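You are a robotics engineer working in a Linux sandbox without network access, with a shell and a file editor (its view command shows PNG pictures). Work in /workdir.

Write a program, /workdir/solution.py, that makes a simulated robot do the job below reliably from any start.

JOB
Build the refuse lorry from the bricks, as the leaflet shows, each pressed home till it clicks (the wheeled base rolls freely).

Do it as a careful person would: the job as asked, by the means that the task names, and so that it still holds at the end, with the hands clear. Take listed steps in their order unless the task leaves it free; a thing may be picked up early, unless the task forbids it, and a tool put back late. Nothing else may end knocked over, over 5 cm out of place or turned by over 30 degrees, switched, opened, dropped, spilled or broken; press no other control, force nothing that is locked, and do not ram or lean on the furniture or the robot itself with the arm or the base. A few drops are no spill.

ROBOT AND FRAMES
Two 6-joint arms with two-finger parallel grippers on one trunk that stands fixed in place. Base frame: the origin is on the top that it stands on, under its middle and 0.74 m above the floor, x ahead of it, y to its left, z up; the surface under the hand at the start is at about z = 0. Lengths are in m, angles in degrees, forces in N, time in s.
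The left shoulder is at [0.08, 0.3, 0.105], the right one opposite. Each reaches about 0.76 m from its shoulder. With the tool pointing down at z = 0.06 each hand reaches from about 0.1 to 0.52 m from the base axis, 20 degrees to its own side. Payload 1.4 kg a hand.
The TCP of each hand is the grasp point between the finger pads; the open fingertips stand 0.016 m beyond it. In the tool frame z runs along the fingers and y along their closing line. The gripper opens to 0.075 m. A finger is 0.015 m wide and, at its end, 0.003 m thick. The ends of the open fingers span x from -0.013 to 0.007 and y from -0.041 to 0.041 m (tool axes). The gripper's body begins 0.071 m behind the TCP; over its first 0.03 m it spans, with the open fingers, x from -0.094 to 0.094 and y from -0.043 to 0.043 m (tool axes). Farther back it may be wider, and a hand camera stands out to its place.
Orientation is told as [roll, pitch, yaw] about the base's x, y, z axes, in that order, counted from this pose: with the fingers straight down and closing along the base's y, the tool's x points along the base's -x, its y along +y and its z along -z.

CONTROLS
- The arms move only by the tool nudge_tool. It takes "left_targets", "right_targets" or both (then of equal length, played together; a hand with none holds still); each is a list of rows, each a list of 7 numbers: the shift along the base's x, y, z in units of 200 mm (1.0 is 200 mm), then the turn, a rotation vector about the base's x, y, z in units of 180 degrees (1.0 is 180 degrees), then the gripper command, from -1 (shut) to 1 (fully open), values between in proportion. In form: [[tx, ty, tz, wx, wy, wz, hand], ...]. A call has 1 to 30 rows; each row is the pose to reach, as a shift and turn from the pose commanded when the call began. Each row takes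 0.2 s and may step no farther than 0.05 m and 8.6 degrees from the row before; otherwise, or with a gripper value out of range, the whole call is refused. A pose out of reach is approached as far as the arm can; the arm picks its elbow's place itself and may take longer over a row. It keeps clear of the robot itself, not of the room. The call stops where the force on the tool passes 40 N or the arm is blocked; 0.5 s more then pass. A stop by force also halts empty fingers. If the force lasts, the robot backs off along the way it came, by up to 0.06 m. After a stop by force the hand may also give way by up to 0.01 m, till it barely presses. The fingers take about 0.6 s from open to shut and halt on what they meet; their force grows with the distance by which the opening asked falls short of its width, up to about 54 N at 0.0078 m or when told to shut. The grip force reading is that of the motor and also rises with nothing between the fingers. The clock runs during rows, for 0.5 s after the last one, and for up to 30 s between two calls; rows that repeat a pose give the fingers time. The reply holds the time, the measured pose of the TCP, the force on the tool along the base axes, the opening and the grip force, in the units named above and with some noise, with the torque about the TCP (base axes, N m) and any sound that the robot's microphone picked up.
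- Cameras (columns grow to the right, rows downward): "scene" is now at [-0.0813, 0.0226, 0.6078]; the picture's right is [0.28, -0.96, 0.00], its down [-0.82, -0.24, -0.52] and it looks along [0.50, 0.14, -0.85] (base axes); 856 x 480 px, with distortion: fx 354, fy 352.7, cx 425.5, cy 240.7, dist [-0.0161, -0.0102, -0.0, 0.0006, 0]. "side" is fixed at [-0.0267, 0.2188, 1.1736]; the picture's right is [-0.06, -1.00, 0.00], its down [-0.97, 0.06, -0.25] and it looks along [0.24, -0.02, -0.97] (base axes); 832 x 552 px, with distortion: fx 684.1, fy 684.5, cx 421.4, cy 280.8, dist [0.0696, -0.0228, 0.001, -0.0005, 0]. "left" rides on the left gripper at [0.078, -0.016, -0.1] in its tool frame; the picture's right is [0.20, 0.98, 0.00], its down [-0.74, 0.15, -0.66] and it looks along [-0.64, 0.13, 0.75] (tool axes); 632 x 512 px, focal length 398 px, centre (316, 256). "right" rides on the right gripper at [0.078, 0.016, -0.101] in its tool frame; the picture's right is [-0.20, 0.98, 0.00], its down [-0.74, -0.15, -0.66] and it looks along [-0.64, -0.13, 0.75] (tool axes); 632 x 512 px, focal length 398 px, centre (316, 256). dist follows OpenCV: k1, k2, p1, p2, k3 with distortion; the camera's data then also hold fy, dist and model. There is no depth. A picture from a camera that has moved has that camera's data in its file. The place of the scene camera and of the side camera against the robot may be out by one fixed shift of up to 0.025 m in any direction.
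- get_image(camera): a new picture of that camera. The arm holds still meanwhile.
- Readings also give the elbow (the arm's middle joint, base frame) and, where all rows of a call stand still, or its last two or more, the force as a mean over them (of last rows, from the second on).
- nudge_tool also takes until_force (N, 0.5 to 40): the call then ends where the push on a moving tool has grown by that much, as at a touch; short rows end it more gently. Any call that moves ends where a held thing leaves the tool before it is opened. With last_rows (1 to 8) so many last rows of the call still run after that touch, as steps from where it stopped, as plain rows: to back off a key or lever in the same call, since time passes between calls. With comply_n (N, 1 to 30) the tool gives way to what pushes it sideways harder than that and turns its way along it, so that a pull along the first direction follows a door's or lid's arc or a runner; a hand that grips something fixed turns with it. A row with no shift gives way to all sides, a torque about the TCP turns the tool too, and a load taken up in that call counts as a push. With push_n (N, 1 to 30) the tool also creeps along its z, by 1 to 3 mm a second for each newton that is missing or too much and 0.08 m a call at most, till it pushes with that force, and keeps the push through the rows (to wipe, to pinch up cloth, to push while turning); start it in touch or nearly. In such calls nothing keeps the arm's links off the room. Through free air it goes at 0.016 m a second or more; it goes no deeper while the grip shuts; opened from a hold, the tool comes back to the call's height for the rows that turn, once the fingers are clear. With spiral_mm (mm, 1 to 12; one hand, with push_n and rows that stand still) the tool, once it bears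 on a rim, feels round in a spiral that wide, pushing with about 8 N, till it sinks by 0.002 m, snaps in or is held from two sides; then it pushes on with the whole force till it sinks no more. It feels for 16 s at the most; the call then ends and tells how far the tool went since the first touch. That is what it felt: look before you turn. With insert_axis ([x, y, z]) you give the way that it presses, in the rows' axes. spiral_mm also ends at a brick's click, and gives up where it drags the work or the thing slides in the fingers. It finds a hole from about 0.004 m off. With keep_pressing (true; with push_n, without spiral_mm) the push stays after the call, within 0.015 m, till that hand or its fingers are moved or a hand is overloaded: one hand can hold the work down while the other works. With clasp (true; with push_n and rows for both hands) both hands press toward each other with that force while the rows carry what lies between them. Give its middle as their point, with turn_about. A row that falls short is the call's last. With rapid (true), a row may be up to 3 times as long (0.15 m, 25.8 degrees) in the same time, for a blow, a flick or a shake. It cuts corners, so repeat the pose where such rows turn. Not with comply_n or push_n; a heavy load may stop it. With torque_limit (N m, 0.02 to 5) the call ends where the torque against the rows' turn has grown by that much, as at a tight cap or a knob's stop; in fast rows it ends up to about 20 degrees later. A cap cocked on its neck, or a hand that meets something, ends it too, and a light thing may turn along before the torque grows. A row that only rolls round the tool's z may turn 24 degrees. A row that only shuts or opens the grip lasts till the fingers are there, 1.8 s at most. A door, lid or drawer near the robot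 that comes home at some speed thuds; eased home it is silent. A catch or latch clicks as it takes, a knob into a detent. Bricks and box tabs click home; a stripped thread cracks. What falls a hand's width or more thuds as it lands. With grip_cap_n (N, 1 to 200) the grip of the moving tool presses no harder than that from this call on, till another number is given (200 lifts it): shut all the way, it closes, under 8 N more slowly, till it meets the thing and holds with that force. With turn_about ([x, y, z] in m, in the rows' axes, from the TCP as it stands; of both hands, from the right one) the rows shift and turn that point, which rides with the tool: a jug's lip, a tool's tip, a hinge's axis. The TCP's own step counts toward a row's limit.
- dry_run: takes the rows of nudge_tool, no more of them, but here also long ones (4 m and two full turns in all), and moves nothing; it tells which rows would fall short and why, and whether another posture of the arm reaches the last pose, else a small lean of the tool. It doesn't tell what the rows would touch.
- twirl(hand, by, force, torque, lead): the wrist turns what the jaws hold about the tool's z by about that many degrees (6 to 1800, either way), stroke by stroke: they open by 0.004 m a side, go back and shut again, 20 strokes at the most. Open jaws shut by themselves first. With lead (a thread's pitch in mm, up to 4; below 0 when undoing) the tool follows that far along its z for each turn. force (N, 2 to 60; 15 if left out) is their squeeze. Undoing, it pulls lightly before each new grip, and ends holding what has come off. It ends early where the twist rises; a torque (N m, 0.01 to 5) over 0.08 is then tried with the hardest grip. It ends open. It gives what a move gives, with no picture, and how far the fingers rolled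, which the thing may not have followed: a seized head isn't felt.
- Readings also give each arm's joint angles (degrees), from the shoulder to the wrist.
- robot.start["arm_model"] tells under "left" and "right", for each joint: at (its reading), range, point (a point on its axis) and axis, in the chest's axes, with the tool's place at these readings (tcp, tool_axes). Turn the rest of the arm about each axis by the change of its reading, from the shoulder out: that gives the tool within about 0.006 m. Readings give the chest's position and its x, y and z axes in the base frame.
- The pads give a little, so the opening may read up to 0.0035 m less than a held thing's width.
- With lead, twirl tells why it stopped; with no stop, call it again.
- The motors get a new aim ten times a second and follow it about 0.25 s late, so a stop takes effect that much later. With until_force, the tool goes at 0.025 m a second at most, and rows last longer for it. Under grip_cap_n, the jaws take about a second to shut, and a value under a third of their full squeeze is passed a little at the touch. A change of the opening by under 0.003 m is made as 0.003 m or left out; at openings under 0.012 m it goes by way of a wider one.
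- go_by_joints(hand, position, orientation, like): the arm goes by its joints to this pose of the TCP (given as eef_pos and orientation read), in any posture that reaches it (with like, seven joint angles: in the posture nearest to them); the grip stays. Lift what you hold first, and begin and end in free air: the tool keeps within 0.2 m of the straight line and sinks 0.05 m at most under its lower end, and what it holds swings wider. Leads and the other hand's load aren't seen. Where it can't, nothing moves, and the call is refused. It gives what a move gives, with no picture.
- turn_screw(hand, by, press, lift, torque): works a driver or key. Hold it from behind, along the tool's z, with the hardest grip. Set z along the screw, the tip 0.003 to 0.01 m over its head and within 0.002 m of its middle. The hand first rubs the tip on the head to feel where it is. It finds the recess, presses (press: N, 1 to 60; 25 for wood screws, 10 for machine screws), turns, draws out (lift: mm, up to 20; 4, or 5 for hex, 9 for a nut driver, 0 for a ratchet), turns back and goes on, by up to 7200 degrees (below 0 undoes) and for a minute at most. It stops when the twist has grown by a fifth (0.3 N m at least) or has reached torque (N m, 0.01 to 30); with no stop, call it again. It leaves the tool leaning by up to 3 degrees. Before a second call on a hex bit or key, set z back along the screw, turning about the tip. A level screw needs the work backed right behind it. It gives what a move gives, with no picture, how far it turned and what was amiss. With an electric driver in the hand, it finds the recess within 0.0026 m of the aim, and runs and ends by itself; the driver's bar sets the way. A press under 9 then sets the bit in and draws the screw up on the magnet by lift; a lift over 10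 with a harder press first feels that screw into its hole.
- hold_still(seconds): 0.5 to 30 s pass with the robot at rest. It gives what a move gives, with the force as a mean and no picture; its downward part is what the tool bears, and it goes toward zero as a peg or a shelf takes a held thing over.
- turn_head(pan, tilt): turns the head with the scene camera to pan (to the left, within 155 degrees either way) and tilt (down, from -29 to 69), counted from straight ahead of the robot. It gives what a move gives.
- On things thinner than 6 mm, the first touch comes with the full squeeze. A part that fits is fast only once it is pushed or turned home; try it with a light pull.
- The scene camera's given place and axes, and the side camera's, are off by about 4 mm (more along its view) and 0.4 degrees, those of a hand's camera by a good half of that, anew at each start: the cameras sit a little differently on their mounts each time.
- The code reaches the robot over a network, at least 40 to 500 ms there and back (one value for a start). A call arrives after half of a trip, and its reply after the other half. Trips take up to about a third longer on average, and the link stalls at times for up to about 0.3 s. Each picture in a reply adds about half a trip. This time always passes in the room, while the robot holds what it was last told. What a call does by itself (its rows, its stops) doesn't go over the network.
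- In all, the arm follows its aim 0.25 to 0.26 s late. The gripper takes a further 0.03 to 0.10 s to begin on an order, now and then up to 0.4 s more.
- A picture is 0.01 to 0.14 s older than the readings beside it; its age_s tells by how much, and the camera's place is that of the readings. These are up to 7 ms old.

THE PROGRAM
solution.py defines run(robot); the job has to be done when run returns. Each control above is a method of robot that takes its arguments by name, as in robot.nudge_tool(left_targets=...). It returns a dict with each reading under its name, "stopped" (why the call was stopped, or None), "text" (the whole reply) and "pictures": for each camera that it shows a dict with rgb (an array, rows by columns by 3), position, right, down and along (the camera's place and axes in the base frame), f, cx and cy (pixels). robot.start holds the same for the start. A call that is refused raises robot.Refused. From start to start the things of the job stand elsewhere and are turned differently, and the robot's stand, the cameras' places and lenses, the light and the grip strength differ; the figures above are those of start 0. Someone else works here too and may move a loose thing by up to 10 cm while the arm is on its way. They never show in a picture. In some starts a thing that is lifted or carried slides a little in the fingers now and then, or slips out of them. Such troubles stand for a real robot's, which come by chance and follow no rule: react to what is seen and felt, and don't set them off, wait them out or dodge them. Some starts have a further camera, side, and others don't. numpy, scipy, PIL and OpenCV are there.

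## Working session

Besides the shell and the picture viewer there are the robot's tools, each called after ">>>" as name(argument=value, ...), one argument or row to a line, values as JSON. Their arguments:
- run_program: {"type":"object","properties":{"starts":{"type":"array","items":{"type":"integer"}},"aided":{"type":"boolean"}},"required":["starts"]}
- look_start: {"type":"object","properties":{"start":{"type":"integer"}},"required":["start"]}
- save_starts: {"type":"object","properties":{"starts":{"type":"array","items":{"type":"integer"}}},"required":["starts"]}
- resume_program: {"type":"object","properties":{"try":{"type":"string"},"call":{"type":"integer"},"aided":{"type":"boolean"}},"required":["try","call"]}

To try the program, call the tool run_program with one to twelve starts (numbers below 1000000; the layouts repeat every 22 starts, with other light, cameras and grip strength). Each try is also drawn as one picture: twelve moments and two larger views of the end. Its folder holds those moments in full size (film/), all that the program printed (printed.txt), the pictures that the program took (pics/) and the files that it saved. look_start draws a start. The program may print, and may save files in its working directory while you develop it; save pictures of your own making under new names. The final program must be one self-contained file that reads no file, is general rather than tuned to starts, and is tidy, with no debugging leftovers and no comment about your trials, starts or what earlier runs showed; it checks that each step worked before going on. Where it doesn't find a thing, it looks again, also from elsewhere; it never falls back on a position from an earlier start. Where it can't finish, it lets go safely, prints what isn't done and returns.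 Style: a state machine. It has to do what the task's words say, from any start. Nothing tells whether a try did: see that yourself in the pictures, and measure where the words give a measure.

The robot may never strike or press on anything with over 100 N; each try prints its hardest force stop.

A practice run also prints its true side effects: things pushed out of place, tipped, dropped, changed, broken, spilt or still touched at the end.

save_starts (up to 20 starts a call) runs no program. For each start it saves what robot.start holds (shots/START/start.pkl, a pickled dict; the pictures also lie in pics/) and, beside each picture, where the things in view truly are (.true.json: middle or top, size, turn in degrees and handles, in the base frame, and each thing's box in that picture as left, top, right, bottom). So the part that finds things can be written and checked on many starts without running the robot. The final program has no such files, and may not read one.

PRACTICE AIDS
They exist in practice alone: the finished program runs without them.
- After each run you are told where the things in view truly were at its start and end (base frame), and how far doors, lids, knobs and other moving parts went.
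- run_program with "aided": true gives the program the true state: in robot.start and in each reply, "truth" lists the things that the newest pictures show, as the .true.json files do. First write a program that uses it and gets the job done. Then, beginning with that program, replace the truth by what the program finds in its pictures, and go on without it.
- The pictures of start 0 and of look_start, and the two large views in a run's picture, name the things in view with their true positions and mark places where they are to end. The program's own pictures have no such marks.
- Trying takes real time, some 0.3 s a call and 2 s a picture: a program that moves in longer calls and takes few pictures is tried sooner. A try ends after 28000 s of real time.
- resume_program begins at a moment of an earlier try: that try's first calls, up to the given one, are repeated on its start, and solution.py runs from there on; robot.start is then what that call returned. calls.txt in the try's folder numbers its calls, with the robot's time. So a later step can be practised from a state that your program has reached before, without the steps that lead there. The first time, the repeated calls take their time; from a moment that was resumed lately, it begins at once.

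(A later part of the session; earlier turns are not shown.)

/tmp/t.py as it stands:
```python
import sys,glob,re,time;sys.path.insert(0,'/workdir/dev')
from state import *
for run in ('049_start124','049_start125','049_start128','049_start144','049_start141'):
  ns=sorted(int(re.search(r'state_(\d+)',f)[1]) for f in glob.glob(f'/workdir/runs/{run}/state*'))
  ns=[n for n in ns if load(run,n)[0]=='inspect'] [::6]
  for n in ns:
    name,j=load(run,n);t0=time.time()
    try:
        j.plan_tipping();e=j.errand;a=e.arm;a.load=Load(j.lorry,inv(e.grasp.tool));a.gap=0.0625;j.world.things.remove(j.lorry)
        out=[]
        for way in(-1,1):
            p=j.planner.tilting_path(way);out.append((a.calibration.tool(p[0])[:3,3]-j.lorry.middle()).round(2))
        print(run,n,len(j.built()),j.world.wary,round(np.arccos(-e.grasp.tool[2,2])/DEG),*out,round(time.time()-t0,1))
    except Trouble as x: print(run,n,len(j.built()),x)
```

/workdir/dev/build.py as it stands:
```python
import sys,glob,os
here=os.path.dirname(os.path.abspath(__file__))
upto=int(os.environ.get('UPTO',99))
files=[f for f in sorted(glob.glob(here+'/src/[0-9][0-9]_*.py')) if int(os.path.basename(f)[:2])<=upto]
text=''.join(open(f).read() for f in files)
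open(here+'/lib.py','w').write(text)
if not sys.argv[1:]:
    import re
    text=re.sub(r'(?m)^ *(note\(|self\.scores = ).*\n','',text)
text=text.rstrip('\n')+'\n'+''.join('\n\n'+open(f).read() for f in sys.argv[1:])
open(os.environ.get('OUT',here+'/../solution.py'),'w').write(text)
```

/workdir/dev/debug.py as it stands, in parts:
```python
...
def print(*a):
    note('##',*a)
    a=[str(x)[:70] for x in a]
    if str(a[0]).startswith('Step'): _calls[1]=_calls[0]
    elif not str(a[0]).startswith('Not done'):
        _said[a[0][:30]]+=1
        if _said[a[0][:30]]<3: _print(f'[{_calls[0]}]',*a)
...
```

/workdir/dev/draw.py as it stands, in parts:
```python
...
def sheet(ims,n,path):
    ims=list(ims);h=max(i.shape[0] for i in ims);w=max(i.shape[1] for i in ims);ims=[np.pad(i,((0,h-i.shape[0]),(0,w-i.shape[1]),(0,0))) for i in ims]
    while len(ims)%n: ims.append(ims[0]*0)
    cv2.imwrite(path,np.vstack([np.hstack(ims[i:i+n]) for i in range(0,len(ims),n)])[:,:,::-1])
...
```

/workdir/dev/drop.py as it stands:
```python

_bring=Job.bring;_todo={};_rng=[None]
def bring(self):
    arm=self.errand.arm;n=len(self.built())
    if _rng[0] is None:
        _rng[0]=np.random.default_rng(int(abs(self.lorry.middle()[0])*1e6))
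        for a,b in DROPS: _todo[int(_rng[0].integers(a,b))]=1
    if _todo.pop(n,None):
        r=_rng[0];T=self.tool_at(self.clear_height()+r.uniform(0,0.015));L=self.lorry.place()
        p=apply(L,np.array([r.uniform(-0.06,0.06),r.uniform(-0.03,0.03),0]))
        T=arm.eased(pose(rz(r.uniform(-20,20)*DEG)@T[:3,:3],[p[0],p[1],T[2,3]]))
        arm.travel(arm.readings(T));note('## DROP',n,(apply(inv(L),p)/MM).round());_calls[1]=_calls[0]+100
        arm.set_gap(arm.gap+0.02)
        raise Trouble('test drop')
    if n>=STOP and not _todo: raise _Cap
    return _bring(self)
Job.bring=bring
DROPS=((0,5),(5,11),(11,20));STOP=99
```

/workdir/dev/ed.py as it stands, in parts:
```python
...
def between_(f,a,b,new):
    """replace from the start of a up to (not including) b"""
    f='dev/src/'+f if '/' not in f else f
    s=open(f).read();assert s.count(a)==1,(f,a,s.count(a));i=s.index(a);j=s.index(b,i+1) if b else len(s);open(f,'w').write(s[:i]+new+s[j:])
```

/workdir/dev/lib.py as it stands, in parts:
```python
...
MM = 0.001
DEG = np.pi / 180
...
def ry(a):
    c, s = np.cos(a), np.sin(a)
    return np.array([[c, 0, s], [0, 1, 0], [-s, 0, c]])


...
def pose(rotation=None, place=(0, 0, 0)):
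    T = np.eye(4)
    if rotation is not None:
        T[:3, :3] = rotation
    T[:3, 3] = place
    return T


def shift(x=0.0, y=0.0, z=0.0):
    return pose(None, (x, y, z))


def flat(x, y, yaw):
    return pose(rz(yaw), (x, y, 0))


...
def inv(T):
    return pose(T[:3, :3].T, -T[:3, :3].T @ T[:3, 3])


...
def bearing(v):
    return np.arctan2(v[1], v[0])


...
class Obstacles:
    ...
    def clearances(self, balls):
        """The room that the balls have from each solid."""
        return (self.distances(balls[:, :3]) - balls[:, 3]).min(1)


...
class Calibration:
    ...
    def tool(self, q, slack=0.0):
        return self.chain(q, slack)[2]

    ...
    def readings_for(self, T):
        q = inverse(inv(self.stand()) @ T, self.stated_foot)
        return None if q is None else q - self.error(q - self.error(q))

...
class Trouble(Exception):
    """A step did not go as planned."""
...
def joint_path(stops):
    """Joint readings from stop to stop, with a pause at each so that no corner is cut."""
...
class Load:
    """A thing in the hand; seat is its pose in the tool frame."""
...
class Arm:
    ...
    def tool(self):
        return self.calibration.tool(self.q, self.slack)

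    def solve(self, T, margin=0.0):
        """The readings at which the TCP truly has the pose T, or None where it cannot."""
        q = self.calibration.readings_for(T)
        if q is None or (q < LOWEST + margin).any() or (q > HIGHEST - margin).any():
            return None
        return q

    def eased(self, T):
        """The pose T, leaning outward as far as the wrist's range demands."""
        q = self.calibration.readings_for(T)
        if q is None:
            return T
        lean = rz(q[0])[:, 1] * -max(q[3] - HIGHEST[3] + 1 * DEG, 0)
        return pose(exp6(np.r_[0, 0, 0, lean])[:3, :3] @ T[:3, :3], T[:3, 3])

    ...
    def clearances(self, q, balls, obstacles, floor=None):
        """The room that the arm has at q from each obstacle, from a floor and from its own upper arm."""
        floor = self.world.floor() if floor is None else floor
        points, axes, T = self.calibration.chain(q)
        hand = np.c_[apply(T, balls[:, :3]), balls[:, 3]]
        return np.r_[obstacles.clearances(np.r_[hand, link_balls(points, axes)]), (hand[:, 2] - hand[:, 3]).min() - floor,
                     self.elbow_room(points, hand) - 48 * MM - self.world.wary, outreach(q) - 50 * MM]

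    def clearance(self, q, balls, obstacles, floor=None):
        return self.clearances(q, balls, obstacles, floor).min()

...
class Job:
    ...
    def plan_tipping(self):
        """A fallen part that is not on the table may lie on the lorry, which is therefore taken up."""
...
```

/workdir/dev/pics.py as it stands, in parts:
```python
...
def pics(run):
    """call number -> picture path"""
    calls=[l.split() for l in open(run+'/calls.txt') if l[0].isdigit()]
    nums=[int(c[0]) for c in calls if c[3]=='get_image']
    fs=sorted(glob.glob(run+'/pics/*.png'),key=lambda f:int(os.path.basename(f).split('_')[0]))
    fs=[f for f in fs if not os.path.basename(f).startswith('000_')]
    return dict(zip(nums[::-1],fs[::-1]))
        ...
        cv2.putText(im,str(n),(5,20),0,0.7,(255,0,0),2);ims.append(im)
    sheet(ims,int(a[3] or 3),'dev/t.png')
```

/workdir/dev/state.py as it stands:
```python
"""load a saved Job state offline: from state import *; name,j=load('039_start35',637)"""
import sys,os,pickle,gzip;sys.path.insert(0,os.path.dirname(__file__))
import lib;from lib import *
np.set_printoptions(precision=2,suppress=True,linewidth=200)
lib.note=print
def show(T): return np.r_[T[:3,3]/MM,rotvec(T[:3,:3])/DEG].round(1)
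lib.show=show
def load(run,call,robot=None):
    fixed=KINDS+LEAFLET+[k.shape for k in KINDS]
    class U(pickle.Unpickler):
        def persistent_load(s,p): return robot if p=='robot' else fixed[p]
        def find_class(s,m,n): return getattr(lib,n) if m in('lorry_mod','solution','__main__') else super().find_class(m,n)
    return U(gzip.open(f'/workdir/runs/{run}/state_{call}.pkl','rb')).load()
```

```bash
cd /workdir; cat > /tmp/t2.py <<'EOF'
import sys,glob,re,time;sys.path.insert(0,'/workdir/dev')
from state import *
name,j=load('049_start124',336)
j.plan_tipping();e=j.errand;arm=e.arm;arm.load=Load(j.lorry,inv(e.grasp.tool));arm.gap=0.0625;j.world.things.remove(j.lorry)
print(show(e.grasp.tool))
balls, obstacles = arm.balls(), arm.obstacles(10 * MM)
cell=j.planner.site[:3,3]
for h in (0.06,0.1):
  level = arm.eased(flat(*cell[:2], bearing(cell - arm.foot) - np.pi / 2) @ shift(z=h) @ inv(arm.load.seat))
  for t in (-70,-50,-30,0,30,50,70):
    q=arm.calibration.readings_for(level@pose(ry(t*DEG)))
    c=None if q is None else arm.clearances(q,balls,obstacles,0.012)
    print(h,t,None if q is None else (q/DEG).round(),None if q is None else (c[:-3].min().round(3),c[-3:]))
EOF
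python3 /tmp/t2.py
```

```text
[  0.   0.  35.   0. 180.   0.]
0.06 -70 [  19.   32.    2.   18.  -59. -143.] (np.float64(0.046), array([0.01, 0.11, 0.29]))
0.06 -50 [  12.   19.    6.   -2.  -47. -117.] (np.float64(0.044), array([0.01, 0.14, 0.27]))
0.06 -30 [   3.   11.   10.  -13.  -30. -100.] (np.float64(0.043), array([0.02, 0.16, 0.26]))
0.06 0 [-14.  10.  11. -17.  -1. -83.] (np.float64(0.044), array([0.05, 0.16, 0.26]))
0.06 30 [-27.  19.  10. -14.  27. -67.] (np.float64(0.054), array([0.02, 0.15, 0.28]))
0.06 50 [-32.  30.   7.  -6.  42. -53.] (np.float64(0.044), array([0.01, 0.11, 0.3 ]))
0.06 70 [-34.  45.   3.   9.  55. -34.] (np.float64(0.002), array([0.01, 0.07, 0.3 ]))
0.1 -70 [  19.   30.   -4.   26.  -59. -143.] (np.float64(0.057), array([0.05, 0.1 , 0.29]))
0.1 -50 [  12.   18.   -1.    7.  -47. -117.] (np.float64(0.057), array([0.05, 0.13, 0.27]))
0.1 -30 [   3.   11.    1.   -4.  -30. -100.] (np.float64(0.057), array([0.06, 0.15, 0.26]))
0.1 0 [-14.   9.   2.  -8.  -1. -83.] (np.float64(0.08), array([0.09, 0.16, 0.26]))
0.1 30 [-27.  18.   3.  -5.  27. -67.] (np.float64(0.06), array([0.06, 0.14, 0.28]))
0.1 50 [-32.  27.   2.   2.  42. -54.] (np.float64(0.066), array([0.05, 0.11, 0.3 ]))
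0.1 70 [-34.  40.   0.  16.  55. -34.] (np.float64(0.042), array([0.05, 0.06, 0.3 ]))
```

```bash
cd /workdir; cat > /tmp/e5.py <<'EOF'
import sys;sys.path.insert(0,'dev')
from ed import *
between_('70_plans.py','''        for cell, height in itertools.product(cells, (0.06''','''        raise Trouble("there is no room to tilt''','''        for cell, height, lean in itertools.product(cells, (0.06, 0.08, 0.1), (15, 30)):
            level = arm.eased(flat(*cell[:2], bearing(cell - arm.foot) - np.pi / 2) @ shift(z=height) @ inv(arm.load.seat))
            start = arm.solve(level)
            if start is not None:
                tilted = arm.calibration.tool(start + np.array([-27 * way, 0, 0, -lean, 68 * way, 0]) * DEG)
                end = arm.solve(pose(tilted[:3, :3], level[:3, 3]))
                path = [] if end is None else [start] + joint_path([start, end])
                if path and all(arm.clearance(q, balls, obstacles, 12 * MM) > 0 for q in path):
                    return path
''')
EOF
python3 /tmp/e5.py; python3 dev/build.py dev/debug.py dev/drop.py; sed -i 's/out.append((a.calibration.tool(p\[0\])\[:3,3\]-j.lorry.middle()).round(2))/out+=[(a.calibration.tool(p[0])[:3,3]-j.lorry.middle()).round(2),((a.calibration.tool(p[-1])@a.load.seat)[2,:3]).round(2)]/' /tmp/t.py; python3 /tmp/t.py
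```

```text
049_start124 93 1 0.012 0 [ 0.   -0.    0.11] [0.93 0.13 0.35] [-0.26  0.24  0.11] [-0.79  0.5   0.36] 0.2
049_start124 336 7 0.012 0 [-0.    0.19  0.11] [0.93 0.11 0.36] [-0.    0.19  0.11] [-0.85  0.39  0.35] 0.1
049_start124 627 13 0.012 0 [-0.09 -0.21  0.13] [0.92 0.17 0.35] [-0.    0.21  0.13] [-0.85  0.4   0.35] 0.1
049_start124 861 19 0.012 0 [-0.05  0.22  0.13] [0.93 0.09 0.36] [-0.05  0.22  0.13] [-0.84  0.41  0.35] 0.0
049_start125 98 1 0.012 0 [ 0.09 -0.22  0.11] [0.92 0.14 0.36] [ 0.09 -0.22  0.11] [-0.86  0.37  0.36] 0.0
049_start125 370 7 0.012 0 [ 0.09 -0.23  0.11] [0.92 0.14 0.36] [ 0.09 -0.23  0.11] [-0.86  0.37  0.36] 0.0
049_start125 843 13 0.012 0 [ 0.1  -0.24  0.13] [0.92 0.14 0.36] [ 0.1  -0.24  0.13] [-0.86  0.37  0.36] 0.0
049_start128 119 1 0.012 0 [0.04 0.25 0.11] [0.93 0.11 0.36] [-0.19  0.46  0.11] [-0.84  0.4   0.36] 0.1
049_start128 405 7 0.012 0 [0.04 0.21 0.11] [0.93 0.1  0.36] [0.04 0.21 0.11] [-0.84  0.4   0.36] 0.1
049_start128 659 13 0.012 0 [0.01 0.37 0.13] [0.93 0.12 0.36] [0.01 0.37 0.13] [-0.85  0.39  0.36] 0.0
049_start128 867 19 0.012 0 [0.08 0.2  0.13] [0.92 0.12 0.36] [0.08 0.2  0.15] [-0.85  0.38  0.36] 0.1
049_start144 107 1 0.012 0 [0.   0.   0.11] [0.92 0.14 0.36] [0.   0.   0.11] [-0.86  0.37  0.36] 0.2
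049_start144 384 7 0.012 0 [-0.01 -0.38  0.11] [0.93 0.11 0.35] [-0.01 -0.38  0.11] [-0.85  0.39  0.36] 0.0
049_start144 651 13 0.012 0 [ 0.06 -0.26  0.13] [0.93 0.13 0.35] [ 0.06 -0.26  0.13] [-0.86  0.38  0.35] 0.0
049_start144 939 19 0.012 0 [ 0.06 -0.24  0.13] [0.93 0.13 0.35] [ 0.06 -0.24  0.13] [-0.86  0.38  0.35] 0.1
049_start141 114 1 0.012 0 [0.   0.   0.11] [0.93 0.11 0.35] [-0.24  0.38  0.11] [-0.86  0.36  0.36] 0.2
049_start141 376 7 0.012 0 [-0.02  0.2   0.11] [0.93 0.12 0.35] [-0.23  0.4   0.11] [-0.86  0.36  0.36] 0.2
049_start141 607 13 0.012 0 [0.01 0.22 0.13] [0.93 0.14 0.35] [0.01 0.22 0.13] [-0.86  0.37  0.35] 0.0
049_start141 864 19 0.012 0 [-0.1  -0.18  0.13] [0.93 0.12 0.36] [0.01 0.21 0.13] [-0.86  0.37  0.35] 0.1
```

>>> run_program(
  starts=[200,201,202,203,204,205,206,210],
  aided=true,
)

```text
start 200: the program ran to its end; ended at 1034 s after 476 calls; force stops 1, the hardest at 40 N; side effects: none; picture: runs/050_start200/film.png
truly, at the start (base frame, m): dark grey wheeled base middle [0.397, 0.287, 0.018], turned 26.0 degrees; green two-by-four brick middle [0.421, 0.443, 0.012], turned -129.0 degrees; green two-by-four brick middle [0.197, 0.075, 0.012], turned -141.0 degrees; black two-by-four building plate middle [0.313, -0.247, 0.005], turned -27.0 degrees; black two-by-four building plate middle [0.22, -0.031, 0.005], turned 110.0 degrees; orange two-by-four brick middle [0.448, 0.048, 0.012], turned -118.0 degrees; white two-by-four building plate middle [0.154, 0.594, 0.005], turned -69.0 degrees; white two-by-four building plate middle [0.288, 0.623, 0.005], turned 170.0 degrees; green two-by-four brick middle [0.427, 0.581, 0.012], turned 167.0 degrees; green two-by-four brick middle [0.129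, 0.674, 0.012], turned 168.0 degrees; green two-by-four sloped brick middle [0.389, 0.163, 0.012], turned 105.0 degrees; green two-by-four brick middle [0.057, -0.093, 0.012], turned -72.0 degrees; orange one-by-four brick middle [0.298, 0.471, 0.012], turned -141.0 degrees; orange one-by-four brick middle [0.601, 0.555, 0.012], turned -51.0 degrees; white one-by-four window frame middle [0.422, 0.753, 0.021], turned -137.0 degrees; grey two-by-four building tile middle [0.449, 0.661, 0.003], turned -81.0 degrees
truly, at the end (base frame, m): dark grey wheeled base middle [0.375, 0.298, 0.018], turned 89.0 degrees; green two-by-four brick middle [0.453, 0.143, 0.016], turned -161.0 degrees; green two-by-four brick middle [0.36, 0.298, 0.044], turned -91.0 degrees; black two-by-four building plate middle [0.375, 0.25, 0.037], turned -1.0 degrees; black two-by-four building plate middle [0.376, 0.346, 0.037], turned -1.0 degrees; orange two-by-four brick middle [0.375, 0.25, 0.05], turned 179.0 degrees; white two-by-four building plate middle [0.375, 0.282, 0.057], turned 179.0 degrees; white two-by-four building plate middle [0.321, 0.302, 0.005], turned -96.0 degrees; green two-by-four brick middle [0.427, 0.581, 0.012], turned 167.0 degrees; green two-by-four brick middle [0.391, 0.298, 0.044], turned 89.0 degrees; green two-by-four sloped brick middle [0.389, 0.163, 0.012], turned 105.0 degrees; green two-by-four brick middle [0.057, -0.093, 0.012], turned -72.0 degrees; orange one-by-four brick middle [0.298, 0.471, 0.012], turned -141.0 degrees; orange one-by-four brick middle [0.601, 0.555, 0.012], turned -51.0 degrees; white one-by-four window frame middle [0.422, 0.753, 0.021], turned -137.0 degrees; grey two-by-four building tile middle [0.449, 0.661, 0.003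], turned -81.0 degrees
[79] bring: test drop
[80] The green 2x4 brick has fallen.
[329] descend: the orange 2x4 brick is not where it was
[378] bring: test drop
[379] The white plate has fallen.
[409] grip: the fingers closed to 73 mm on the wheeled base
[419] descend: the fingers did not get down beside the wheeled base
[429] descend: the fingers did not get down beside the wheeled base
[473] decide: no hand can get at the white plate
[473] decide: no hand can get at the white plate
placed 6 clicks 6 calls 476 cpu 78

start 201: the program ran to its end; ended at 2601 s after 1663 calls; force stops 0; side effects: none; picture: runs/050_start201/film.png
truly, at the start (base frame, m): dark grey wheeled base middle [0.338, 0.219, 0.018], turned 156.0 degrees; green two-by-four brick middle [0.278, 0.4, 0.012], turned 142.0 degrees; green two-by-four brick middle [0.321, -0.02, 0.012], turned -172.0 degrees; black two-by-four building plate middle [0.161, -0.142, 0.005], turned -177.0 degrees; black two-by-four building plate middle [0.398, 0.056, 0.005], turned 168.0 degrees; orange two-by-four brick middle [0.25, -0.117, 0.012], turned 105.0 degrees; white two-by-four building plate middle [0.254, 0.542, 0.005], turned -111.0 degrees; white two-by-four building plate middle [0.141, 0.41, 0.005], turned 4.0 degrees; green two-by-four brick middle [0.175, 0.667, 0.012], turned 179.0 degrees; green two-by-four brick middle [0.162, 0.245, 0.012], turned -62.0 degrees; green two-by-four sloped brick middle [0.181, 0.129, 0.012], turned -19.0 degrees; green two-by-four brick middle [0.1, 0.143, 0.012], turned 104.0 degrees; orange one-by-four brick middle [0.346, 0.492, 0.012], turned 178.0 degrees; orange one-by-four brick middle [0.152, 0.489, 0.012], turned -10.0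 degrees; white one-by-four window frame middle [0.537, 0.47, 0.021], turned -94.0 degrees; grey two-by-four building tile middle [0.475, 0.597, 0.003], turned 45.0 degrees
truly, at the end (base frame, m): dark grey wheeled base middle [0.312, 0.491, 0.018], turned 127.0 degrees; green two-by-four brick middle [0.324, 0.501, 0.044], turned 127.0 degrees; green two-by-four brick middle [0.299, 0.482, 0.069], turned -53.0 degrees; black two-by-four building plate middle [0.34, 0.453, 0.037], turned -143.0 degrees; black two-by-four building plate middle [0.283, 0.53, 0.037], turned 37.0 degrees; orange two-by-four brick middle [0.34, 0.453, 0.05], turned -143.0 degrees; white two-by-four building plate middle [0.321, 0.478, 0.057], turned 37.0 degrees; white two-by-four building plate middle [0.302, 0.504, 0.057], turned 37.0 degrees; green two-by-four brick middle [0.321, 0.478, 0.089], turned 36.0 degrees; green two-by-four brick middle [0.299, 0.482, 0.044], turned -53.0 degrees; green two-by-four sloped brick middle [0.302, 0.504, 0.089], turned 127.0 degrees; green two-by-four brick middle [0.324, 0.501, 0.069], turned 126.0 degrees; orange one-by-four brick middle [0.335, 0.459, 0.069], turned 36.0 degrees; orange one-by-four brick middle [0.335, 0.459, 0.089], turned 36.0 degrees; white one-by-four window frame middle [0.345, 0.446, 0.079], turned -143.0 degrees; grey two-by-four building tile middle [0.321, 0.478, 0.099], turned -144.0 degrees
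[153] bring: test drop
[154] The black plate has fallen.
[212] tip_out: the left arm fell short: stopped in row 29 (left hand): the h
[213] The wheeled base has fallen.
[237] tamp: the left arm fell short: stopped in row 7 (left hand): the arm w
[244] tamp: the left arm fell short: stopped in row 3 (left hand): the arm w
[324] put_down: there is no room for the black plate
[590] reach: the left arm has no free way
[768] descend: the left arm fell short: out of reach
[779] descend: the left arm fell short: out of reach
[786] reach: the left arm has no free way
[916] reach: the green 2x4 brick is not where it was
[953] bring: test drop
[954] The green 2x4 brick has fallen.
[967] descend: the way to the green 2x4 brick is no longer free
[1160] bring: the orange 1x4 brick sits badly in the fingers
[1205] The orange 1x4 brick has fallen.
[1236] descend: the fingers did not get down beside the wheeled base
[1268] put_down: there is no room for the wheeled base
placed 20 clicks 20 calls 1663 cpu 97

start 202: the program ran to its end; ended at 3069 s after 1511 calls; force stops 1, the hardest at 40 N; side effects: none; picture: runs/050_start202/film.png
truly, at the start (base frame, m): dark grey wheeled base middle [0.406, 0.267, 0.018], turned -41.0 degrees; green two-by-four brick middle [0.312, 0.398, 0.012], turned -14.0 degrees; green two-by-four brick middle [0.083, 0.035, 0.012], turned -75.0 degrees; black two-by-four building plate middle [0.389, -0.093, 0.005], turned 9.0 degrees; black two-by-four building plate middle [0.324, -0.205, 0.005], turned 116.0 degrees; orange two-by-four brick middle [0.429, 0.142, 0.012], turned 149.0 degrees; white two-by-four building plate middle [0.314, 0.619, 0.005], turned 136.0 degrees; white two-by-four building plate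 middle [0.228, 0.471, 0.005], turned 151.0 degrees; green two-by-four brick middle [0.593, 0.564, 0.012], turned -44.0 degrees; green two-by-four brick middle [0.455, 0.417, 0.012], turned 80.0 degrees; green two-by-four sloped brick middle [0.233, 0.278, 0.012], turned 112.0 degrees; green two-by-four brick middle [0.307, -0.016, 0.012], turned -139.0 degrees; orange one-by-four brick middle [0.317, 0.499, 0.012], turned -17.0 degrees; orange one-by-four brick middle [0.231, 0.738, 0.012], turned 112.0 degrees; white one-by-four window frame middle [0.388, 0.577, 0.021], turned 87.0 degrees; grey two-by-four building tile middle [0.317, 0.127, 0.003], turned 11.0 degrees
truly, at the end (base frame, m): dark grey wheeled base middle [0.38, 0.239, 0.018], turned -85.0 degrees; green two-by-four brick middle [0.364, 0.238, 0.044], turned -85.0 degrees; green two-by-four brick middle [0.381, 0.223, 0.089], turned 5.0 degrees; black two-by-four building plate middle [0.375, 0.287, 0.037], turned -175.0 degrees; black two-by-four building plate middle [0.384, 0.192, 0.037], turned -175.0 degrees; orange two-by-four brick middle [0.384, 0.192, 0.05], turned 5.0 degrees; white two-by-four building plate middle [0.378, 0.255, 0.057], turned 5.0 degrees; white two-by-four building plate middle [0.381, 0.223, 0.057], turned 5.0 degrees; green two-by-four brick middle [0.396, 0.241, 0.069], turned -85.0 degrees; green two-by-four brick middle [0.396, 0.241, 0.044], turned 95.0 degrees; green two-by-four sloped brick middle [0.378, 0.255, 0.089], turned 95.0 degrees; green two-by-four brick middle [0.364, 0.238, 0.069], turned 95.0 degrees; orange one-by-four brick middle [0.383, 0.2, 0.069], turned -175.0 degrees; orange one-by-four brick middle [0.383, 0.2, 0.089], turned -175.0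 degrees; white one-by-four window frame middle [0.385, 0.184, 0.079], turned 5.0 degrees; grey two-by-four building tile middle [0.381, 0.223, 0.099], turned 5.0 degrees
[252] bring: test drop
[253] The orange 2x4 brick has fallen.
[467] bring: test drop
[468] The green 2x4 brick has fallen.
[494] reach: the green 2x4 brick is not where it was
[997] The orange plate has fallen.
[1116] reach: the right arm has no free way
[1119] reach: the right arm has no free way
[1130] descend: the right arm fell short: stopped in row 3 (right hand): the 
[1511] Not sure: 1 of the parts built in gave no click.
placed 20 clicks 19 calls 1511 cpu 75

start 203: the program ran to its end; ended at 2025 s after 1139 calls; force stops 0; side effects: none; picture: runs/050_start203/film.png
truly, at the start (base frame, m): dark grey wheeled base middle [0.412, 0.237, 0.018], turned 128.0 degrees; green two-by-four brick middle [0.375, 0.608, 0.012], turned 144.0 degrees; green two-by-four brick middle [0.461, 0.086, 0.012], turned -149.0 degrees; black two-by-four building plate middle [0.366, 0.081, 0.005], turned -17.0 degrees; black two-by-four building plate middle [0.28, -0.095, 0.005], turned -63.0 degrees; orange two-by-four brick middle [0.459, -0.067, 0.012], turned 56.0 degrees; white two-by-four building plate middle [0.161, 0.427, 0.005], turned -174.0 degrees; white two-by-four building plate middle [0.489, 0.366, 0.005], turned 102.0 degrees; green two-by-four brick middle [0.474, 0.511, 0.012], turned 151.0 degrees; green two-by-four brick middle [0.245, 0.395, 0.012], turned 83.0 degrees; green two-by-four sloped brick middle [0.163, -0.073, 0.012], turned -64.0 degrees; green two-by-four brick middle [0.278, 0.265, 0.012], turned 76.0 degrees; orange one-by-four brick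 middle [0.09, 0.493, 0.012], turned 42.0 degrees; orange one-by-four brick middle [0.24, 0.184, 0.012], turned 153.0 degrees; white one-by-four window frame middle [0.515, 0.649, 0.021], turned 76.0 degrees; grey two-by-four building tile middle [0.394, 0.773, 0.003], turned -86.0 degrees
truly, at the end (base frame, m): dark grey wheeled base middle [0.403, 0.272, 0.018], turned 78.0 degrees; green two-by-four brick middle [0.4, 0.256, 0.089], turned 167.0 degrees; green two-by-four brick middle [0.387, 0.276, 0.069], turned -103.0 degrees; black two-by-four building plate middle [0.413, 0.319, 0.037], turned 168.0 degrees; black two-by-four building plate middle [0.393, 0.225, 0.037], turned -12.0 degrees; orange two-by-four brick middle [0.393, 0.225, 0.05], turned -12.0 degrees; white two-by-four building plate middle [0.4, 0.257, 0.057], turned -12.0 degrees; white two-by-four building plate middle [0.406, 0.288, 0.057], turned 168.0 degrees; green two-by-four brick middle [0.419, 0.269, 0.069], turned 78.0 degrees; green two-by-four brick middle [0.419, 0.269, 0.044], turned 77.0 degrees; green two-by-four sloped brick middle [0.407, 0.288, 0.089], turned 78.0 degrees; green two-by-four brick middle [0.387, 0.276, 0.044], turned 77.0 degrees; orange one-by-four brick middle [0.394, 0.233, 0.089], turned 168.0 degrees; orange one-by-four brick middle [0.394, 0.233, 0.069], turned 167.0 degrees; white one-by-four window frame middle [0.391, 0.217, 0.079], turned 167.0 degrees; grey two-by-four building tile middle [0.4, 0.256, 0.099], turned -13.0 degrees
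[227] bring: test drop
[228] The orange 2x4 brick has fallen.
[321] descend: the fingers did not get down beside the wheeled base
[450] bring: test drop
[451] The white plate has fallen.
[792] bring: the orange 1x4 brick sits badly in the fingers
[978] The blue 2x2 brick has fallen.
placed 20 clicks 20 calls 1139 cpu 68

start 204: the program ran to its end; ended at 1631 s after 1063 calls; force stops 1, the hardest at 40 N; side effects: none; picture: runs/050_start204/film.png
truly, at the start (base frame, m): dark grey wheeled base middle [0.322, 0.168, 0.018], turned 0.0 degrees; green two-by-four brick middle [0.341, 0.502, 0.012], turned -50.0 degrees; green two-by-four brick middle [0.142, 0.224, 0.012], turned 33.0 degrees; black two-by-four building plate middle [0.322, -0.238, 0.005], turned -22.0 degrees; black two-by-four building plate middle [0.25, -0.005, 0.005], turned -66.0 degrees; orange two-by-four brick middle [0.144, -0.114, 0.012], turned 29.0 degrees; white two-by-four building plate middle [0.117, 0.432, 0.005], turned 102.0 degrees; white two-by-four building plate middle [0.156, 0.588, 0.005], turned 139.0 degrees; green two-by-four brick middle [0.251, 0.702, 0.012], turned 62.0 degrees; green two-by-four brick middle [0.297, 0.59, 0.012], turned -77.0 degrees; green two-by-four sloped brick middle [0.185, 0.103, 0.012], turned -131.0 degrees; green two-by-four brick middle [0.235, -0.246, 0.012], turned 47.0 degrees; orange one-by-four brick middle [0.228, 0.492, 0.012], turned -34.0 degrees; orange one-by-four brick middle [0.33, 0.304, 0.012], turned -162.0 degrees; white one-by-four window frame middle [0.231, 0.404, 0.021], turned -90.0 degrees; grey two-by-four building tile middle [0.354, 0.416, 0.003], turned -124.0 degrees
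truly, at the end (base frame, m): dark grey wheeled base middle [0.36, 0.202, 0.018], turned 71.0 degrees; green two-by-four brick middle [0.345, 0.207, 0.044], turned -109.0 degrees; green two-by-four brick middle [0.345, 0.207, 0.069], turned -109.0 degrees; black two-by-four building plate middle [0.344, 0.156, 0.037], turned -19.0 degrees; black two-by-four building plate middle [0.375, 0.247, 0.037], turned 161.0 degrees; orange two-by-four brick middle [0.344, 0.156, 0.05], turned -19.0 degrees; white two-by-four building plate middle [0.355, 0.186, 0.057], turned -19.0 degrees; white two-by-four building plate middle [0.365, 0.217, 0.057], turned 161.0 degrees; green two-by-four brick middle [0.375, 0.196, 0.044], turned 71.0 degrees; green two-by-four brick middle [0.355, 0.186, 0.089], turned -19.0 degrees; green two-by-four sloped brick middle [0.365, 0.217, 0.089], turned 71.0 degrees; green two-by-four brick middle [0.375, 0.196, 0.069], turned 71.0 degrees; orange one-by-four brick middle [0.347, 0.164, 0.089], turned 161.0 degrees; orange one-by-four brick middle [0.347, 0.164, 0.069], turned -19.0 degrees; white one-by-four window frame middle [0.342, 0.148, 0.079], turned 161.0 degrees; grey two-by-four building tile middle [0.355, 0.186, 0.099], turned 161.0 degrees
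[131] bring: test drop
[132] The green 2x4 brick has fallen.
[355] reach: the left arm has no free way
[363] descend: the green 2x4 brick is not where it was
[541] bring: test drop
[542] The green 2x4 brick has fallen.
[595] reach: the green 2x4 brick is not where it was
[602] reach: the green 2x4 brick is not where it was
[632] grip: the green 2x4 brick does not show in the hand
[886] The blue 2x2 brick has fallen.
placed 20 clicks 20 calls 1063 cpu 64

start 205: the program ran to its end; ended at 1570 s after 485 calls; force stops 0; side effects: none; picture: runs/050_start205/film.png
truly, at the start (base frame, m): dark grey wheeled base middle [0.331, 0.231, 0.018], turned -24.0 degrees; green two-by-four brick middle [0.257, 0.462, 0.012], turned 100.0 degrees; green two-by-four brick middle [0.149, 0.11, 0.012], turned 114.0 degrees; black two-by-four building plate middle [0.577, -0.08, 0.005], turned -78.0 degrees; black two-by-four building plate middle [0.443, -0.088, 0.005], turned -8.0 degrees; orange two-by-four brick middle [0.379, 0.039, 0.012], turned 26.0 degrees; white two-by-four building plate middle [0.471, 0.343, 0.005], turned -147.0 degrees; white two-by-four building plate middle [0.309, 0.626, 0.005], turned 169.0 degrees; green two-by-four brick middle [0.522, 0.655, 0.012], turned -6.0 degrees; green two-by-four brick middle [0.504, 0.524, 0.012], turned 89.0 degrees; green two-by-four sloped brick middle [0.283, 0.036, 0.012], turned 99.0 degrees; green two-by-four brick middle [0.328, -0.15, 0.012], turned -63.0 degrees; orange one-by-four brick middle [0.135, 0.416, 0.012], turned 28.0 degrees; orange one-by-four brick middle [0.215, 0.752, 0.012], turned 51.0 degrees; white one-by-four window frame middle [0.441, 0.699, 0.021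], turned -15.0 degrees; grey two-by-four building tile middle [0.452, 0.425, 0.003], turned -21.0 degrees
truly, at the end (base frame, m): dark grey wheeled base middle [0.315, 0.152, 0.018], turned -102.0 degrees; green two-by-four brick middle [0.291, 0.127, 0.048], turned 66.0 degrees; green two-by-four brick middle [0.207, 0.015, 0.012], turned -153.0 degrees; black two-by-four building plate middle [0.577, -0.08, 0.005], turned -78.0 degrees; black two-by-four building plate middle [0.443, -0.088, 0.005], turned -8.0 degrees; orange two-by-four brick middle [0.379, 0.039, 0.012], turned 26.0 degrees; white two-by-four building plate middle [0.471, 0.343, 0.005], turned -147.0 degrees; white two-by-four building plate middle [0.309, 0.626, 0.005], turned 169.0 degrees; green two-by-four brick middle [0.522, 0.655, 0.012], turned -6.0 degrees; green two-by-four brick middle [0.504, 0.524, 0.012], turned 89.0 degrees; green two-by-four sloped brick middle [0.327, 0.069, 0.012], turned 85.0 degrees; green two-by-four brick middle [0.328, -0.15, 0.012], turned -63.0 degrees; orange one-by-four brick middle [0.135, 0.416, 0.012], turned 28.0 degrees; orange one-by-four brick middle [0.215, 0.752, 0.012], turned 51.0 degrees; white one-by-four window frame middle [0.441, 0.699, 0.021], turned -15.0 degrees; grey two-by-four building tile middle [0.452, 0.425, 0.003], turned -21.0 degrees
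[86] bring: test drop
[87] The green 2x4 brick has fallen.
[134] reach: the wheeled base is not where it was
[367] bring: the lorry is not where it was
[385] reach: the wheeled base is not where it was
CAP
placed 0 clicks 0 calls 486 cpu 92

start 206: the program ran to its end; ended at 2171 s after 1171 calls; force stops 14, the hardest at 42 N; side effects: lorry is still touched; lorry is still touched; picture: runs/050_start206/film.png
truly, at the start (base frame, m): dark grey wheeled base middle [0.312, 0.183, 0.018], turned -84.0 degrees; green two-by-four brick middle [0.269, 0.365, 0.012], turned 37.0 degrees; green two-by-four brick middle [0.419, 0.178, 0.012], turned -63.0 degrees; black two-by-four building plate middle [0.174, 0.113, 0.005], turned 4.0 degrees; black two-by-four building plate middle [0.28, -0.131, 0.005], turned 144.0 degrees; orange two-by-four brick middle [0.417, 0.063, 0.012], turned 42.0 degrees; white two-by-four building plate middle [0.592, 0.463, 0.005], turned 133.0 degrees; white two-by-four building plate middle [0.196, 0.31, 0.005], turned -89.0 degrees; green two-by-four brick middle [0.414, 0.295, 0.012], turned -25.0 degrees; green two-by-four brick middle [0.245, 0.691, 0.012], turned -128.0 degrees; green two-by-four sloped brick middle [0.172, 0.212, 0.012], turned -127.0 degrees; green two-by-four brick middle [0.21, -0.232, 0.012], turned -96.0 degrees; orange one-by-four brick middle [0.103, 0.558, 0.012], turned 35.0 degrees; orange one-by-four brick middle [0.142, 0.41, 0.012], turned 27.0 degrees; white one-by-four window frame middle [0.202, 0.569, 0.021], turned 55.0 degrees; grey two-by-four building tile middle [0.226, 0.459, 0.003], turned -159.0 degrees
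truly, at the end (base frame, m): dark grey wheeled base middle [0.392, 0.31, 0.387], turned 2.0 degrees; green two-by-four brick middle [0.368, 0.321, 0.402], turned 2.0 degrees; green two-by-four brick middle [0.347, 0.317, 0.415], turned -178.0 degrees; black two-by-four building plate middle [0.35, 0.306, 0.357], turned -82.0 degrees; black two-by-four building plate middle [0.402, 0.307, 0.438], turned 98.0 degrees; orange two-by-four brick middle [0.391, 0.305, 0.445], turned 98.0 degrees; white two-by-four building plate middle [0.351, 0.303, 0.394], turned -82.0 degrees; white two-by-four building plate middle [0.369, 0.304, 0.421], turned 98.0 degrees; green two-by-four brick middle [0.373, 0.29, 0.399], turned -178.0 degrees; green two-by-four brick middle [0.352, 0.285, 0.413], turned 2.0 degrees; green two-by-four sloped brick middle [0.325, 0.298, 0.411], turned -179.0 degrees; green two-by-four brick middle [0.342, 0.298, 0.438], turned -82.0 degrees; orange one-by-four brick middle [0.371, 0.302, 0.448], turned -82.0 degrees; orange one-by-four brick middle [0.355, 0.299, 0.459], turned -82.0 degrees; white one-by-four window frame middle [0.371, 0.301, 0.467], turned -82.0 degrees; grey two-by-four building tile middle [0.516, 0.417, 0.003], turned -51.0 degrees
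[120] reach: the green 2x4 brick is not where it was
[263] bring: test drop
[264] The orange 2x4 brick has fallen.
[415] bring: test drop
[416] The white plate has fallen.
[446] put_down: something lies under the white plate
[452] put_down: something lies under the white plate
[550] recover: the left arm fell short: stopped in row 7 (left hand): the he
[551] The white plate has fallen.
[752] reach: the left arm has no free way
[758] reach: the left arm has no free way
[915] descend: the left arm fell short: out of reach
[922] descend: the left arm fell short: out of reach
[1029] The grey tile has fallen.
[1047] grip: the wheeled base does not show in the hand
[1063] put_down: the left arm fell short: stopped in row 5 (left hand): the f
[1073] put_down: the left arm fell short: stopped in row 11 (left hand): the 
[1169] give_up: the left arm fell short: stopped in row 12 (left hand): the f
[1171] Not sure: 5 of the parts built in gave no click.
placed 14 clicks 9 calls 1171 cpu 71

start 210: the program ran to its end; ended at 1325 s after 662 calls; force stops 0; side effects: none; picture: runs/050_start210/film.png
truly, at the start (base frame, m): dark grey wheeled base middle [0.314, -0.135, 0.018], turned 73.0 degrees; green two-by-four brick middle [0.164, 0.086, 0.012], turned -136.0 degrees; green two-by-four brick middle [0.36, -0.485, 0.012], turned -32.0 degrees; black two-by-four building plate middle [0.425, -0.191, 0.005], turned -56.0 degrees; black two-by-four building plate middle [0.183, -0.416, 0.005], turned -85.0 degrees; orange two-by-four brick middle [0.379, 0.024, 0.012], turned -42.0 degrees; white two-by-four building plate middle [0.085, 0.106, 0.005], turned -65.0 degrees; white two-by-four building plate middle [0.261, 0.025, 0.005],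 turned -66.0 degrees; green two-by-four brick middle [0.208, 0.377, 0.012], turned -80.0 degrees; green two-by-four brick middle [0.361, 0.32, 0.012], turned -4.0 degrees; green two-by-four sloped brick middle [0.365, -0.384, 0.012], turned 92.0 degrees; green two-by-four brick middle [0.279, -0.272, 0.012], turned 98.0 degrees; orange one-by-four brick middle [0.434, 0.118, 0.012], turned 9.0 degrees; orange one-by-four brick middle [0.354, 0.205, 0.012], turned -76.0 degrees; white one-by-four window frame middle [0.239, 0.137, 0.021], turned 85.0 degrees; grey two-by-four building tile middle [0.518, 0.186, 0.003], turned -27.0 degrees
truly, at the end (base frame, m): dark grey wheeled base middle [0.304, -0.132, 0.018], turned 137.0 degrees; green two-by-four brick middle [0.164, 0.086, 0.012], turned -136.0 degrees; green two-by-four brick middle [0.315, -0.12, 0.044], turned 137.0 degrees; black two-by-four building plate middle [0.339, -0.165, 0.037], turned 47.0 degrees; black two-by-four building plate middle [0.269, -0.1, 0.037], turned 47.0 degrees; orange two-by-four brick middle [0.169, -0.082, 0.016], turned -95.0 degrees; white two-by-four building plate middle [0.085, 0.106, 0.005], turned -65.0 degrees; white two-by-four building plate middle [0.261, 0.025, 0.005], turned -66.0 degrees; green two-by-four brick middle [0.208, 0.377, 0.012], turned -80.0 degrees; green two-by-four brick middle [0.361, 0.32, 0.012], turned -4.0 degrees; green two-by-four sloped brick middle [0.365, -0.384, 0.012], turned 92.0 degrees; green two-by-four brick middle [0.293, -0.144, 0.044], turned 137.0 degrees; orange one-by-four brick middle [0.434, 0.118, 0.012], turned 9.0 degrees; orange one-by-four brick middle [0.354, 0.205, 0.012], turned -76.0 degrees; white one-by-four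 window frame middle [0.239, 0.137, 0.021], turned 85.0 degrees; grey two-by-four building tile middle [0.518, 0.186, 0.003], turned -27.0 degrees
[263] bring: test drop
[264] The orange 2x4 brick has fallen.
[294] search: the left arm fell short: stopped in row 5 (left hand): the arm
[299] search: the left arm fell short: stopped in row 22 (left hand): the ar
[530] search: not found: orange 2x4 brick
CAP
placed 4 clicks 4 calls 663 cpu 70
```

```bash
cd /workdir; cat > dev/story.sh <<'EOF'
#!/bin/bash
# story.sh RUN first last : condensed notes
awk -F'[][]' -v a=$2 -v b=$3 '$2>=a && $2<=b' runs/$1/notes.txt | grep "##\|> reach\|> search\|> plan_t\|> tip_\|held\| put \|heard\|down \|dragged\|reaches" | sed -E 's/ the commanded pose.*//; s/\(the readings are.*//; s/> (reach|search|plan_tipping|tip_out) [0-9]+/> \1/; s/  +/ /g' | cut -c1-${4:-135} | uniq -f1
EOF
chmod +x dev/story.sh; dev/story.sh 050_start200 376 476; echo; dev/story.sh 050_start210 260 540
```

```text
[377] ## DROP 5 [-13. -10. 0.]
[378] ## bring: test drop
[379] ## The white plate has fallen.
[381] > search
[399] reaches: the right arm fell short: out of reach
[400] > plan_tipping
[400] > reach left wheeled base [ 0.38 0.3 -89.88] tilt 0 w 0.064 to [ 0.38 0.3 -89.88]
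[408] down [ 0.1 -5.1 0.2 1.2 0.1 0. ] [-0.2 0. 1.7]
[409] ## grip: the fingers closed to 73 mm on the wheeled base
[413] > search
[413] > plan_tipping
[413] > reach left wheeled base [ 0.38 0.3 -91.46] tilt 0 w 0.064 to [ 0.38 0.3 -91.46]
[419] down [ 1.2 -0.4 -11.1 -0. 0.1 0.2] [ 1.5 1.7 11.6]
[419] ## descend: the fingers did not get down beside the wheeled base
[423] > search
[423] > plan_tipping
[423] > reach left wheeled base [ 0.38 0.3 -91.54] tilt 8 w 0.064 to [ 0.38 0.3 -91.54]
[429] down [ -1.7 -2.2 -10.1 0.4 0.1 -0. ] [ 1.2 -1.2 12.4]
[429] ## descend: the fingers did not get down beside the wheeled base
[433] > reach left white plate [ 0.16 0.6 110.02] tilt 0 w 0.064 to None
[439] down [ 0.6 -1.6 2.1 0.5 0.2 0.3] [ 0.3 -1.3 2.5]
[442] held 0.0628 0.69 [-0.2 -0. 1.9 0.5 -0.3 0.3]
[452] nudge_tool ['heard: click']
[459] ## Step 4: the white plate is in its place.
[459] > reach left blue 2x2 brick [ 0.24 0.36 59.59] tilt 0 w 0.032 to [ 0.25 0.55 53.31]
[464] down [ 2.2 0.8 1. -0.5 0.4 0.1] [0.6 0.1 0.2]
[467] held 0.0304 0.71 [ 1.5 -0.1 0.1 -0.3 -0. 0.1]
[467] > put_down 46
[470] put [ 1.1 -0.8 1.5 0.1 0.2 0.1] [0.9 0.5 3.4]
[473] ## decide: no hand can get at the white plate
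[473] > search
[473] ## decide: no hand can get at the white plate
[473] > search
[473] ## decide: no hand can get at the white plate
[473] > search
[473] ## decide: no hand can get at the white plate
[473] > search
[473] ## decide: no hand can get at the white plate
[473] > search
[473] ## decide: no hand can get at the white plate
[473] > search
[473] ## decide: no hand can get at the white plate
[473] > search
[473] ## decide: no hand can get at the white plate
[473] > search
[473] ## decide: no hand can get at the white plate
[473] > search
[473] ## decide: no hand can get at the white plate
[473] > search
[473] ## decide: no hand can get at the white plate
[473] > search
[473] ## decide: no hand can get at the white plate
[473] > search
[473] ## decide: no hand can get at the white plate
[473] > search
[473] ## decide: no hand can get at the white plate
[473] > search
[473] ## decide: no hand can get at the white plate
[473] > search
[473] ## decide: no hand can get at the white plate
[473] > search
[473] ## decide: no hand can get at the white plate
[473] > search
[473] ## decide: no hand can get at the white plate
[473] > search
[473] ## decide: no hand can get at the white plate
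[473] > search
[473] ## decide: no hand can get at the white plate
[473] > search
[473] ## decide: no hand can get at the white plate
[473] > search
[473] ## decide: no hand can get at the white plate
[473] > search
[473] ## decide: no hand can get at the white plate
[473] > search
[473] ## decide: no hand can get at the white plate
[473] > search
[473] ## decide: no hand can get at the white plate
[476] ## Not done: step 4, white plate.
[476] ## Not done: step 5, green 2x4 brick.
[476] ## Not done: step 6, green sloped brick.
[476] ## Not done: step 6, green 2x4 brick.
[476] ## Not done: step 7, orange 1x4 brick.
[476] ## Not done: step 7, window frame.
[476] ## Not done: step 8, grey tile.
[476] ## Not done: step 8, orange plate.
[476] ## Not done: step 9, blue 2x2 brick.
[476] ## Not done: step 10, yellow tile.
[476] ## Not done: step 10, yellow round brick.

[261] held 0.0625 0.75 [ 0.3 -0.7 -0.7 0.2 0.5 -0.2]
[262] ## DROP 4 [-36. -25. 0.]
[263] ## bring: test drop
[264] ## The orange 2x4 brick has fallen.
[266] > search
[294] ## search: the left arm fell short: stopped in row 5 (left hand): the arm was blocked (forearm on something outside);
[294] > search
[299] ## search: the left arm fell short: stopped in row 22 (left hand): the arm was blocked (upper arm on something outside);
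[299] > search
[309] reaches: the left arm fell short: out of reach
[335] dry 27 ["left hand would fall short: row 4, 5 (row 4: the arm would meet the robot's body; short by 0.017 m and 8.0 degrees; anot
[336] dry 30 ["left hand would fall short: row 4, 5, 6, 7, 8, 9 (row 4: the arm would meet the robot's body; short by 0.017 m and 8.0 d
[345] reaches: the left arm fell short: out of reach
[349] > plan_tipping
[349] > reach right wheeled base [ 0.3 -0.13 -41.84] tilt 0 w 0.064 to [ 0.3 -0.13 -41.84]
[356] down [-3.1 0.2 -1.8 1.2 -0.8 0.8] [ 0.3 -0.1 2.5]
[359] held 0.063 0.64 [-3.7 1. -1.7 1.1 0.7 0.7]
[359] > tip_out
[367] > put_down 35
[370] put [-2. -1.1 -0.8 1.4 -0.1 0.8] [-1.1 -0.3 4.3]
[373] > search
[463] dry 30 ['right hand would fall short: row 3 (row 3: joint 4 at its end (1 is at the shoulder); short by 0.01 m and 2.0 degrees; a
[466] reaches: the right arm fell short: out of reach
[530] ## search: not found: orange 2x4 brick
[530] > search
[530] > plan_tipping
[530] > reach right wheeled base [ 0.31 -0.13 -42.58] tilt 0 w 0.064 to [ 0.31 -0.13 -42.58]
[538] down [ 1. -1. -0.5 0. 0.4 0.1] [-0.3 1.3 0.7]
```

```bash
cd /workdir; python3 - <<'EOF'
import sys;sys.path.insert(0,'dev')
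from pics import *
ims=[]
for run,ns in (('050_start200',(381,403,408,470)),('050_start210',(266,275,290,310)),('050_start205',(89,100,133,384))):
    P=pics('runs/'+run)
    for n in ns:
        k=min(P,key=lambda k:abs(k-n));im=cv2.imread(P[k])[:,:,::-1].copy();im=cv2.resize((255*(im/255.)**0.8).astype(np.uint8),None,fx=.55,fy=.55,interpolation=cv2.INTER_AREA);cv2.putText(im,run[-3:]+':'+str(k),(5,20),0,0.6,(255,0,0),2);ims.append(im)
sheet(ims,4,'dev/t.png')
EOF
```

```text
(no output)
```

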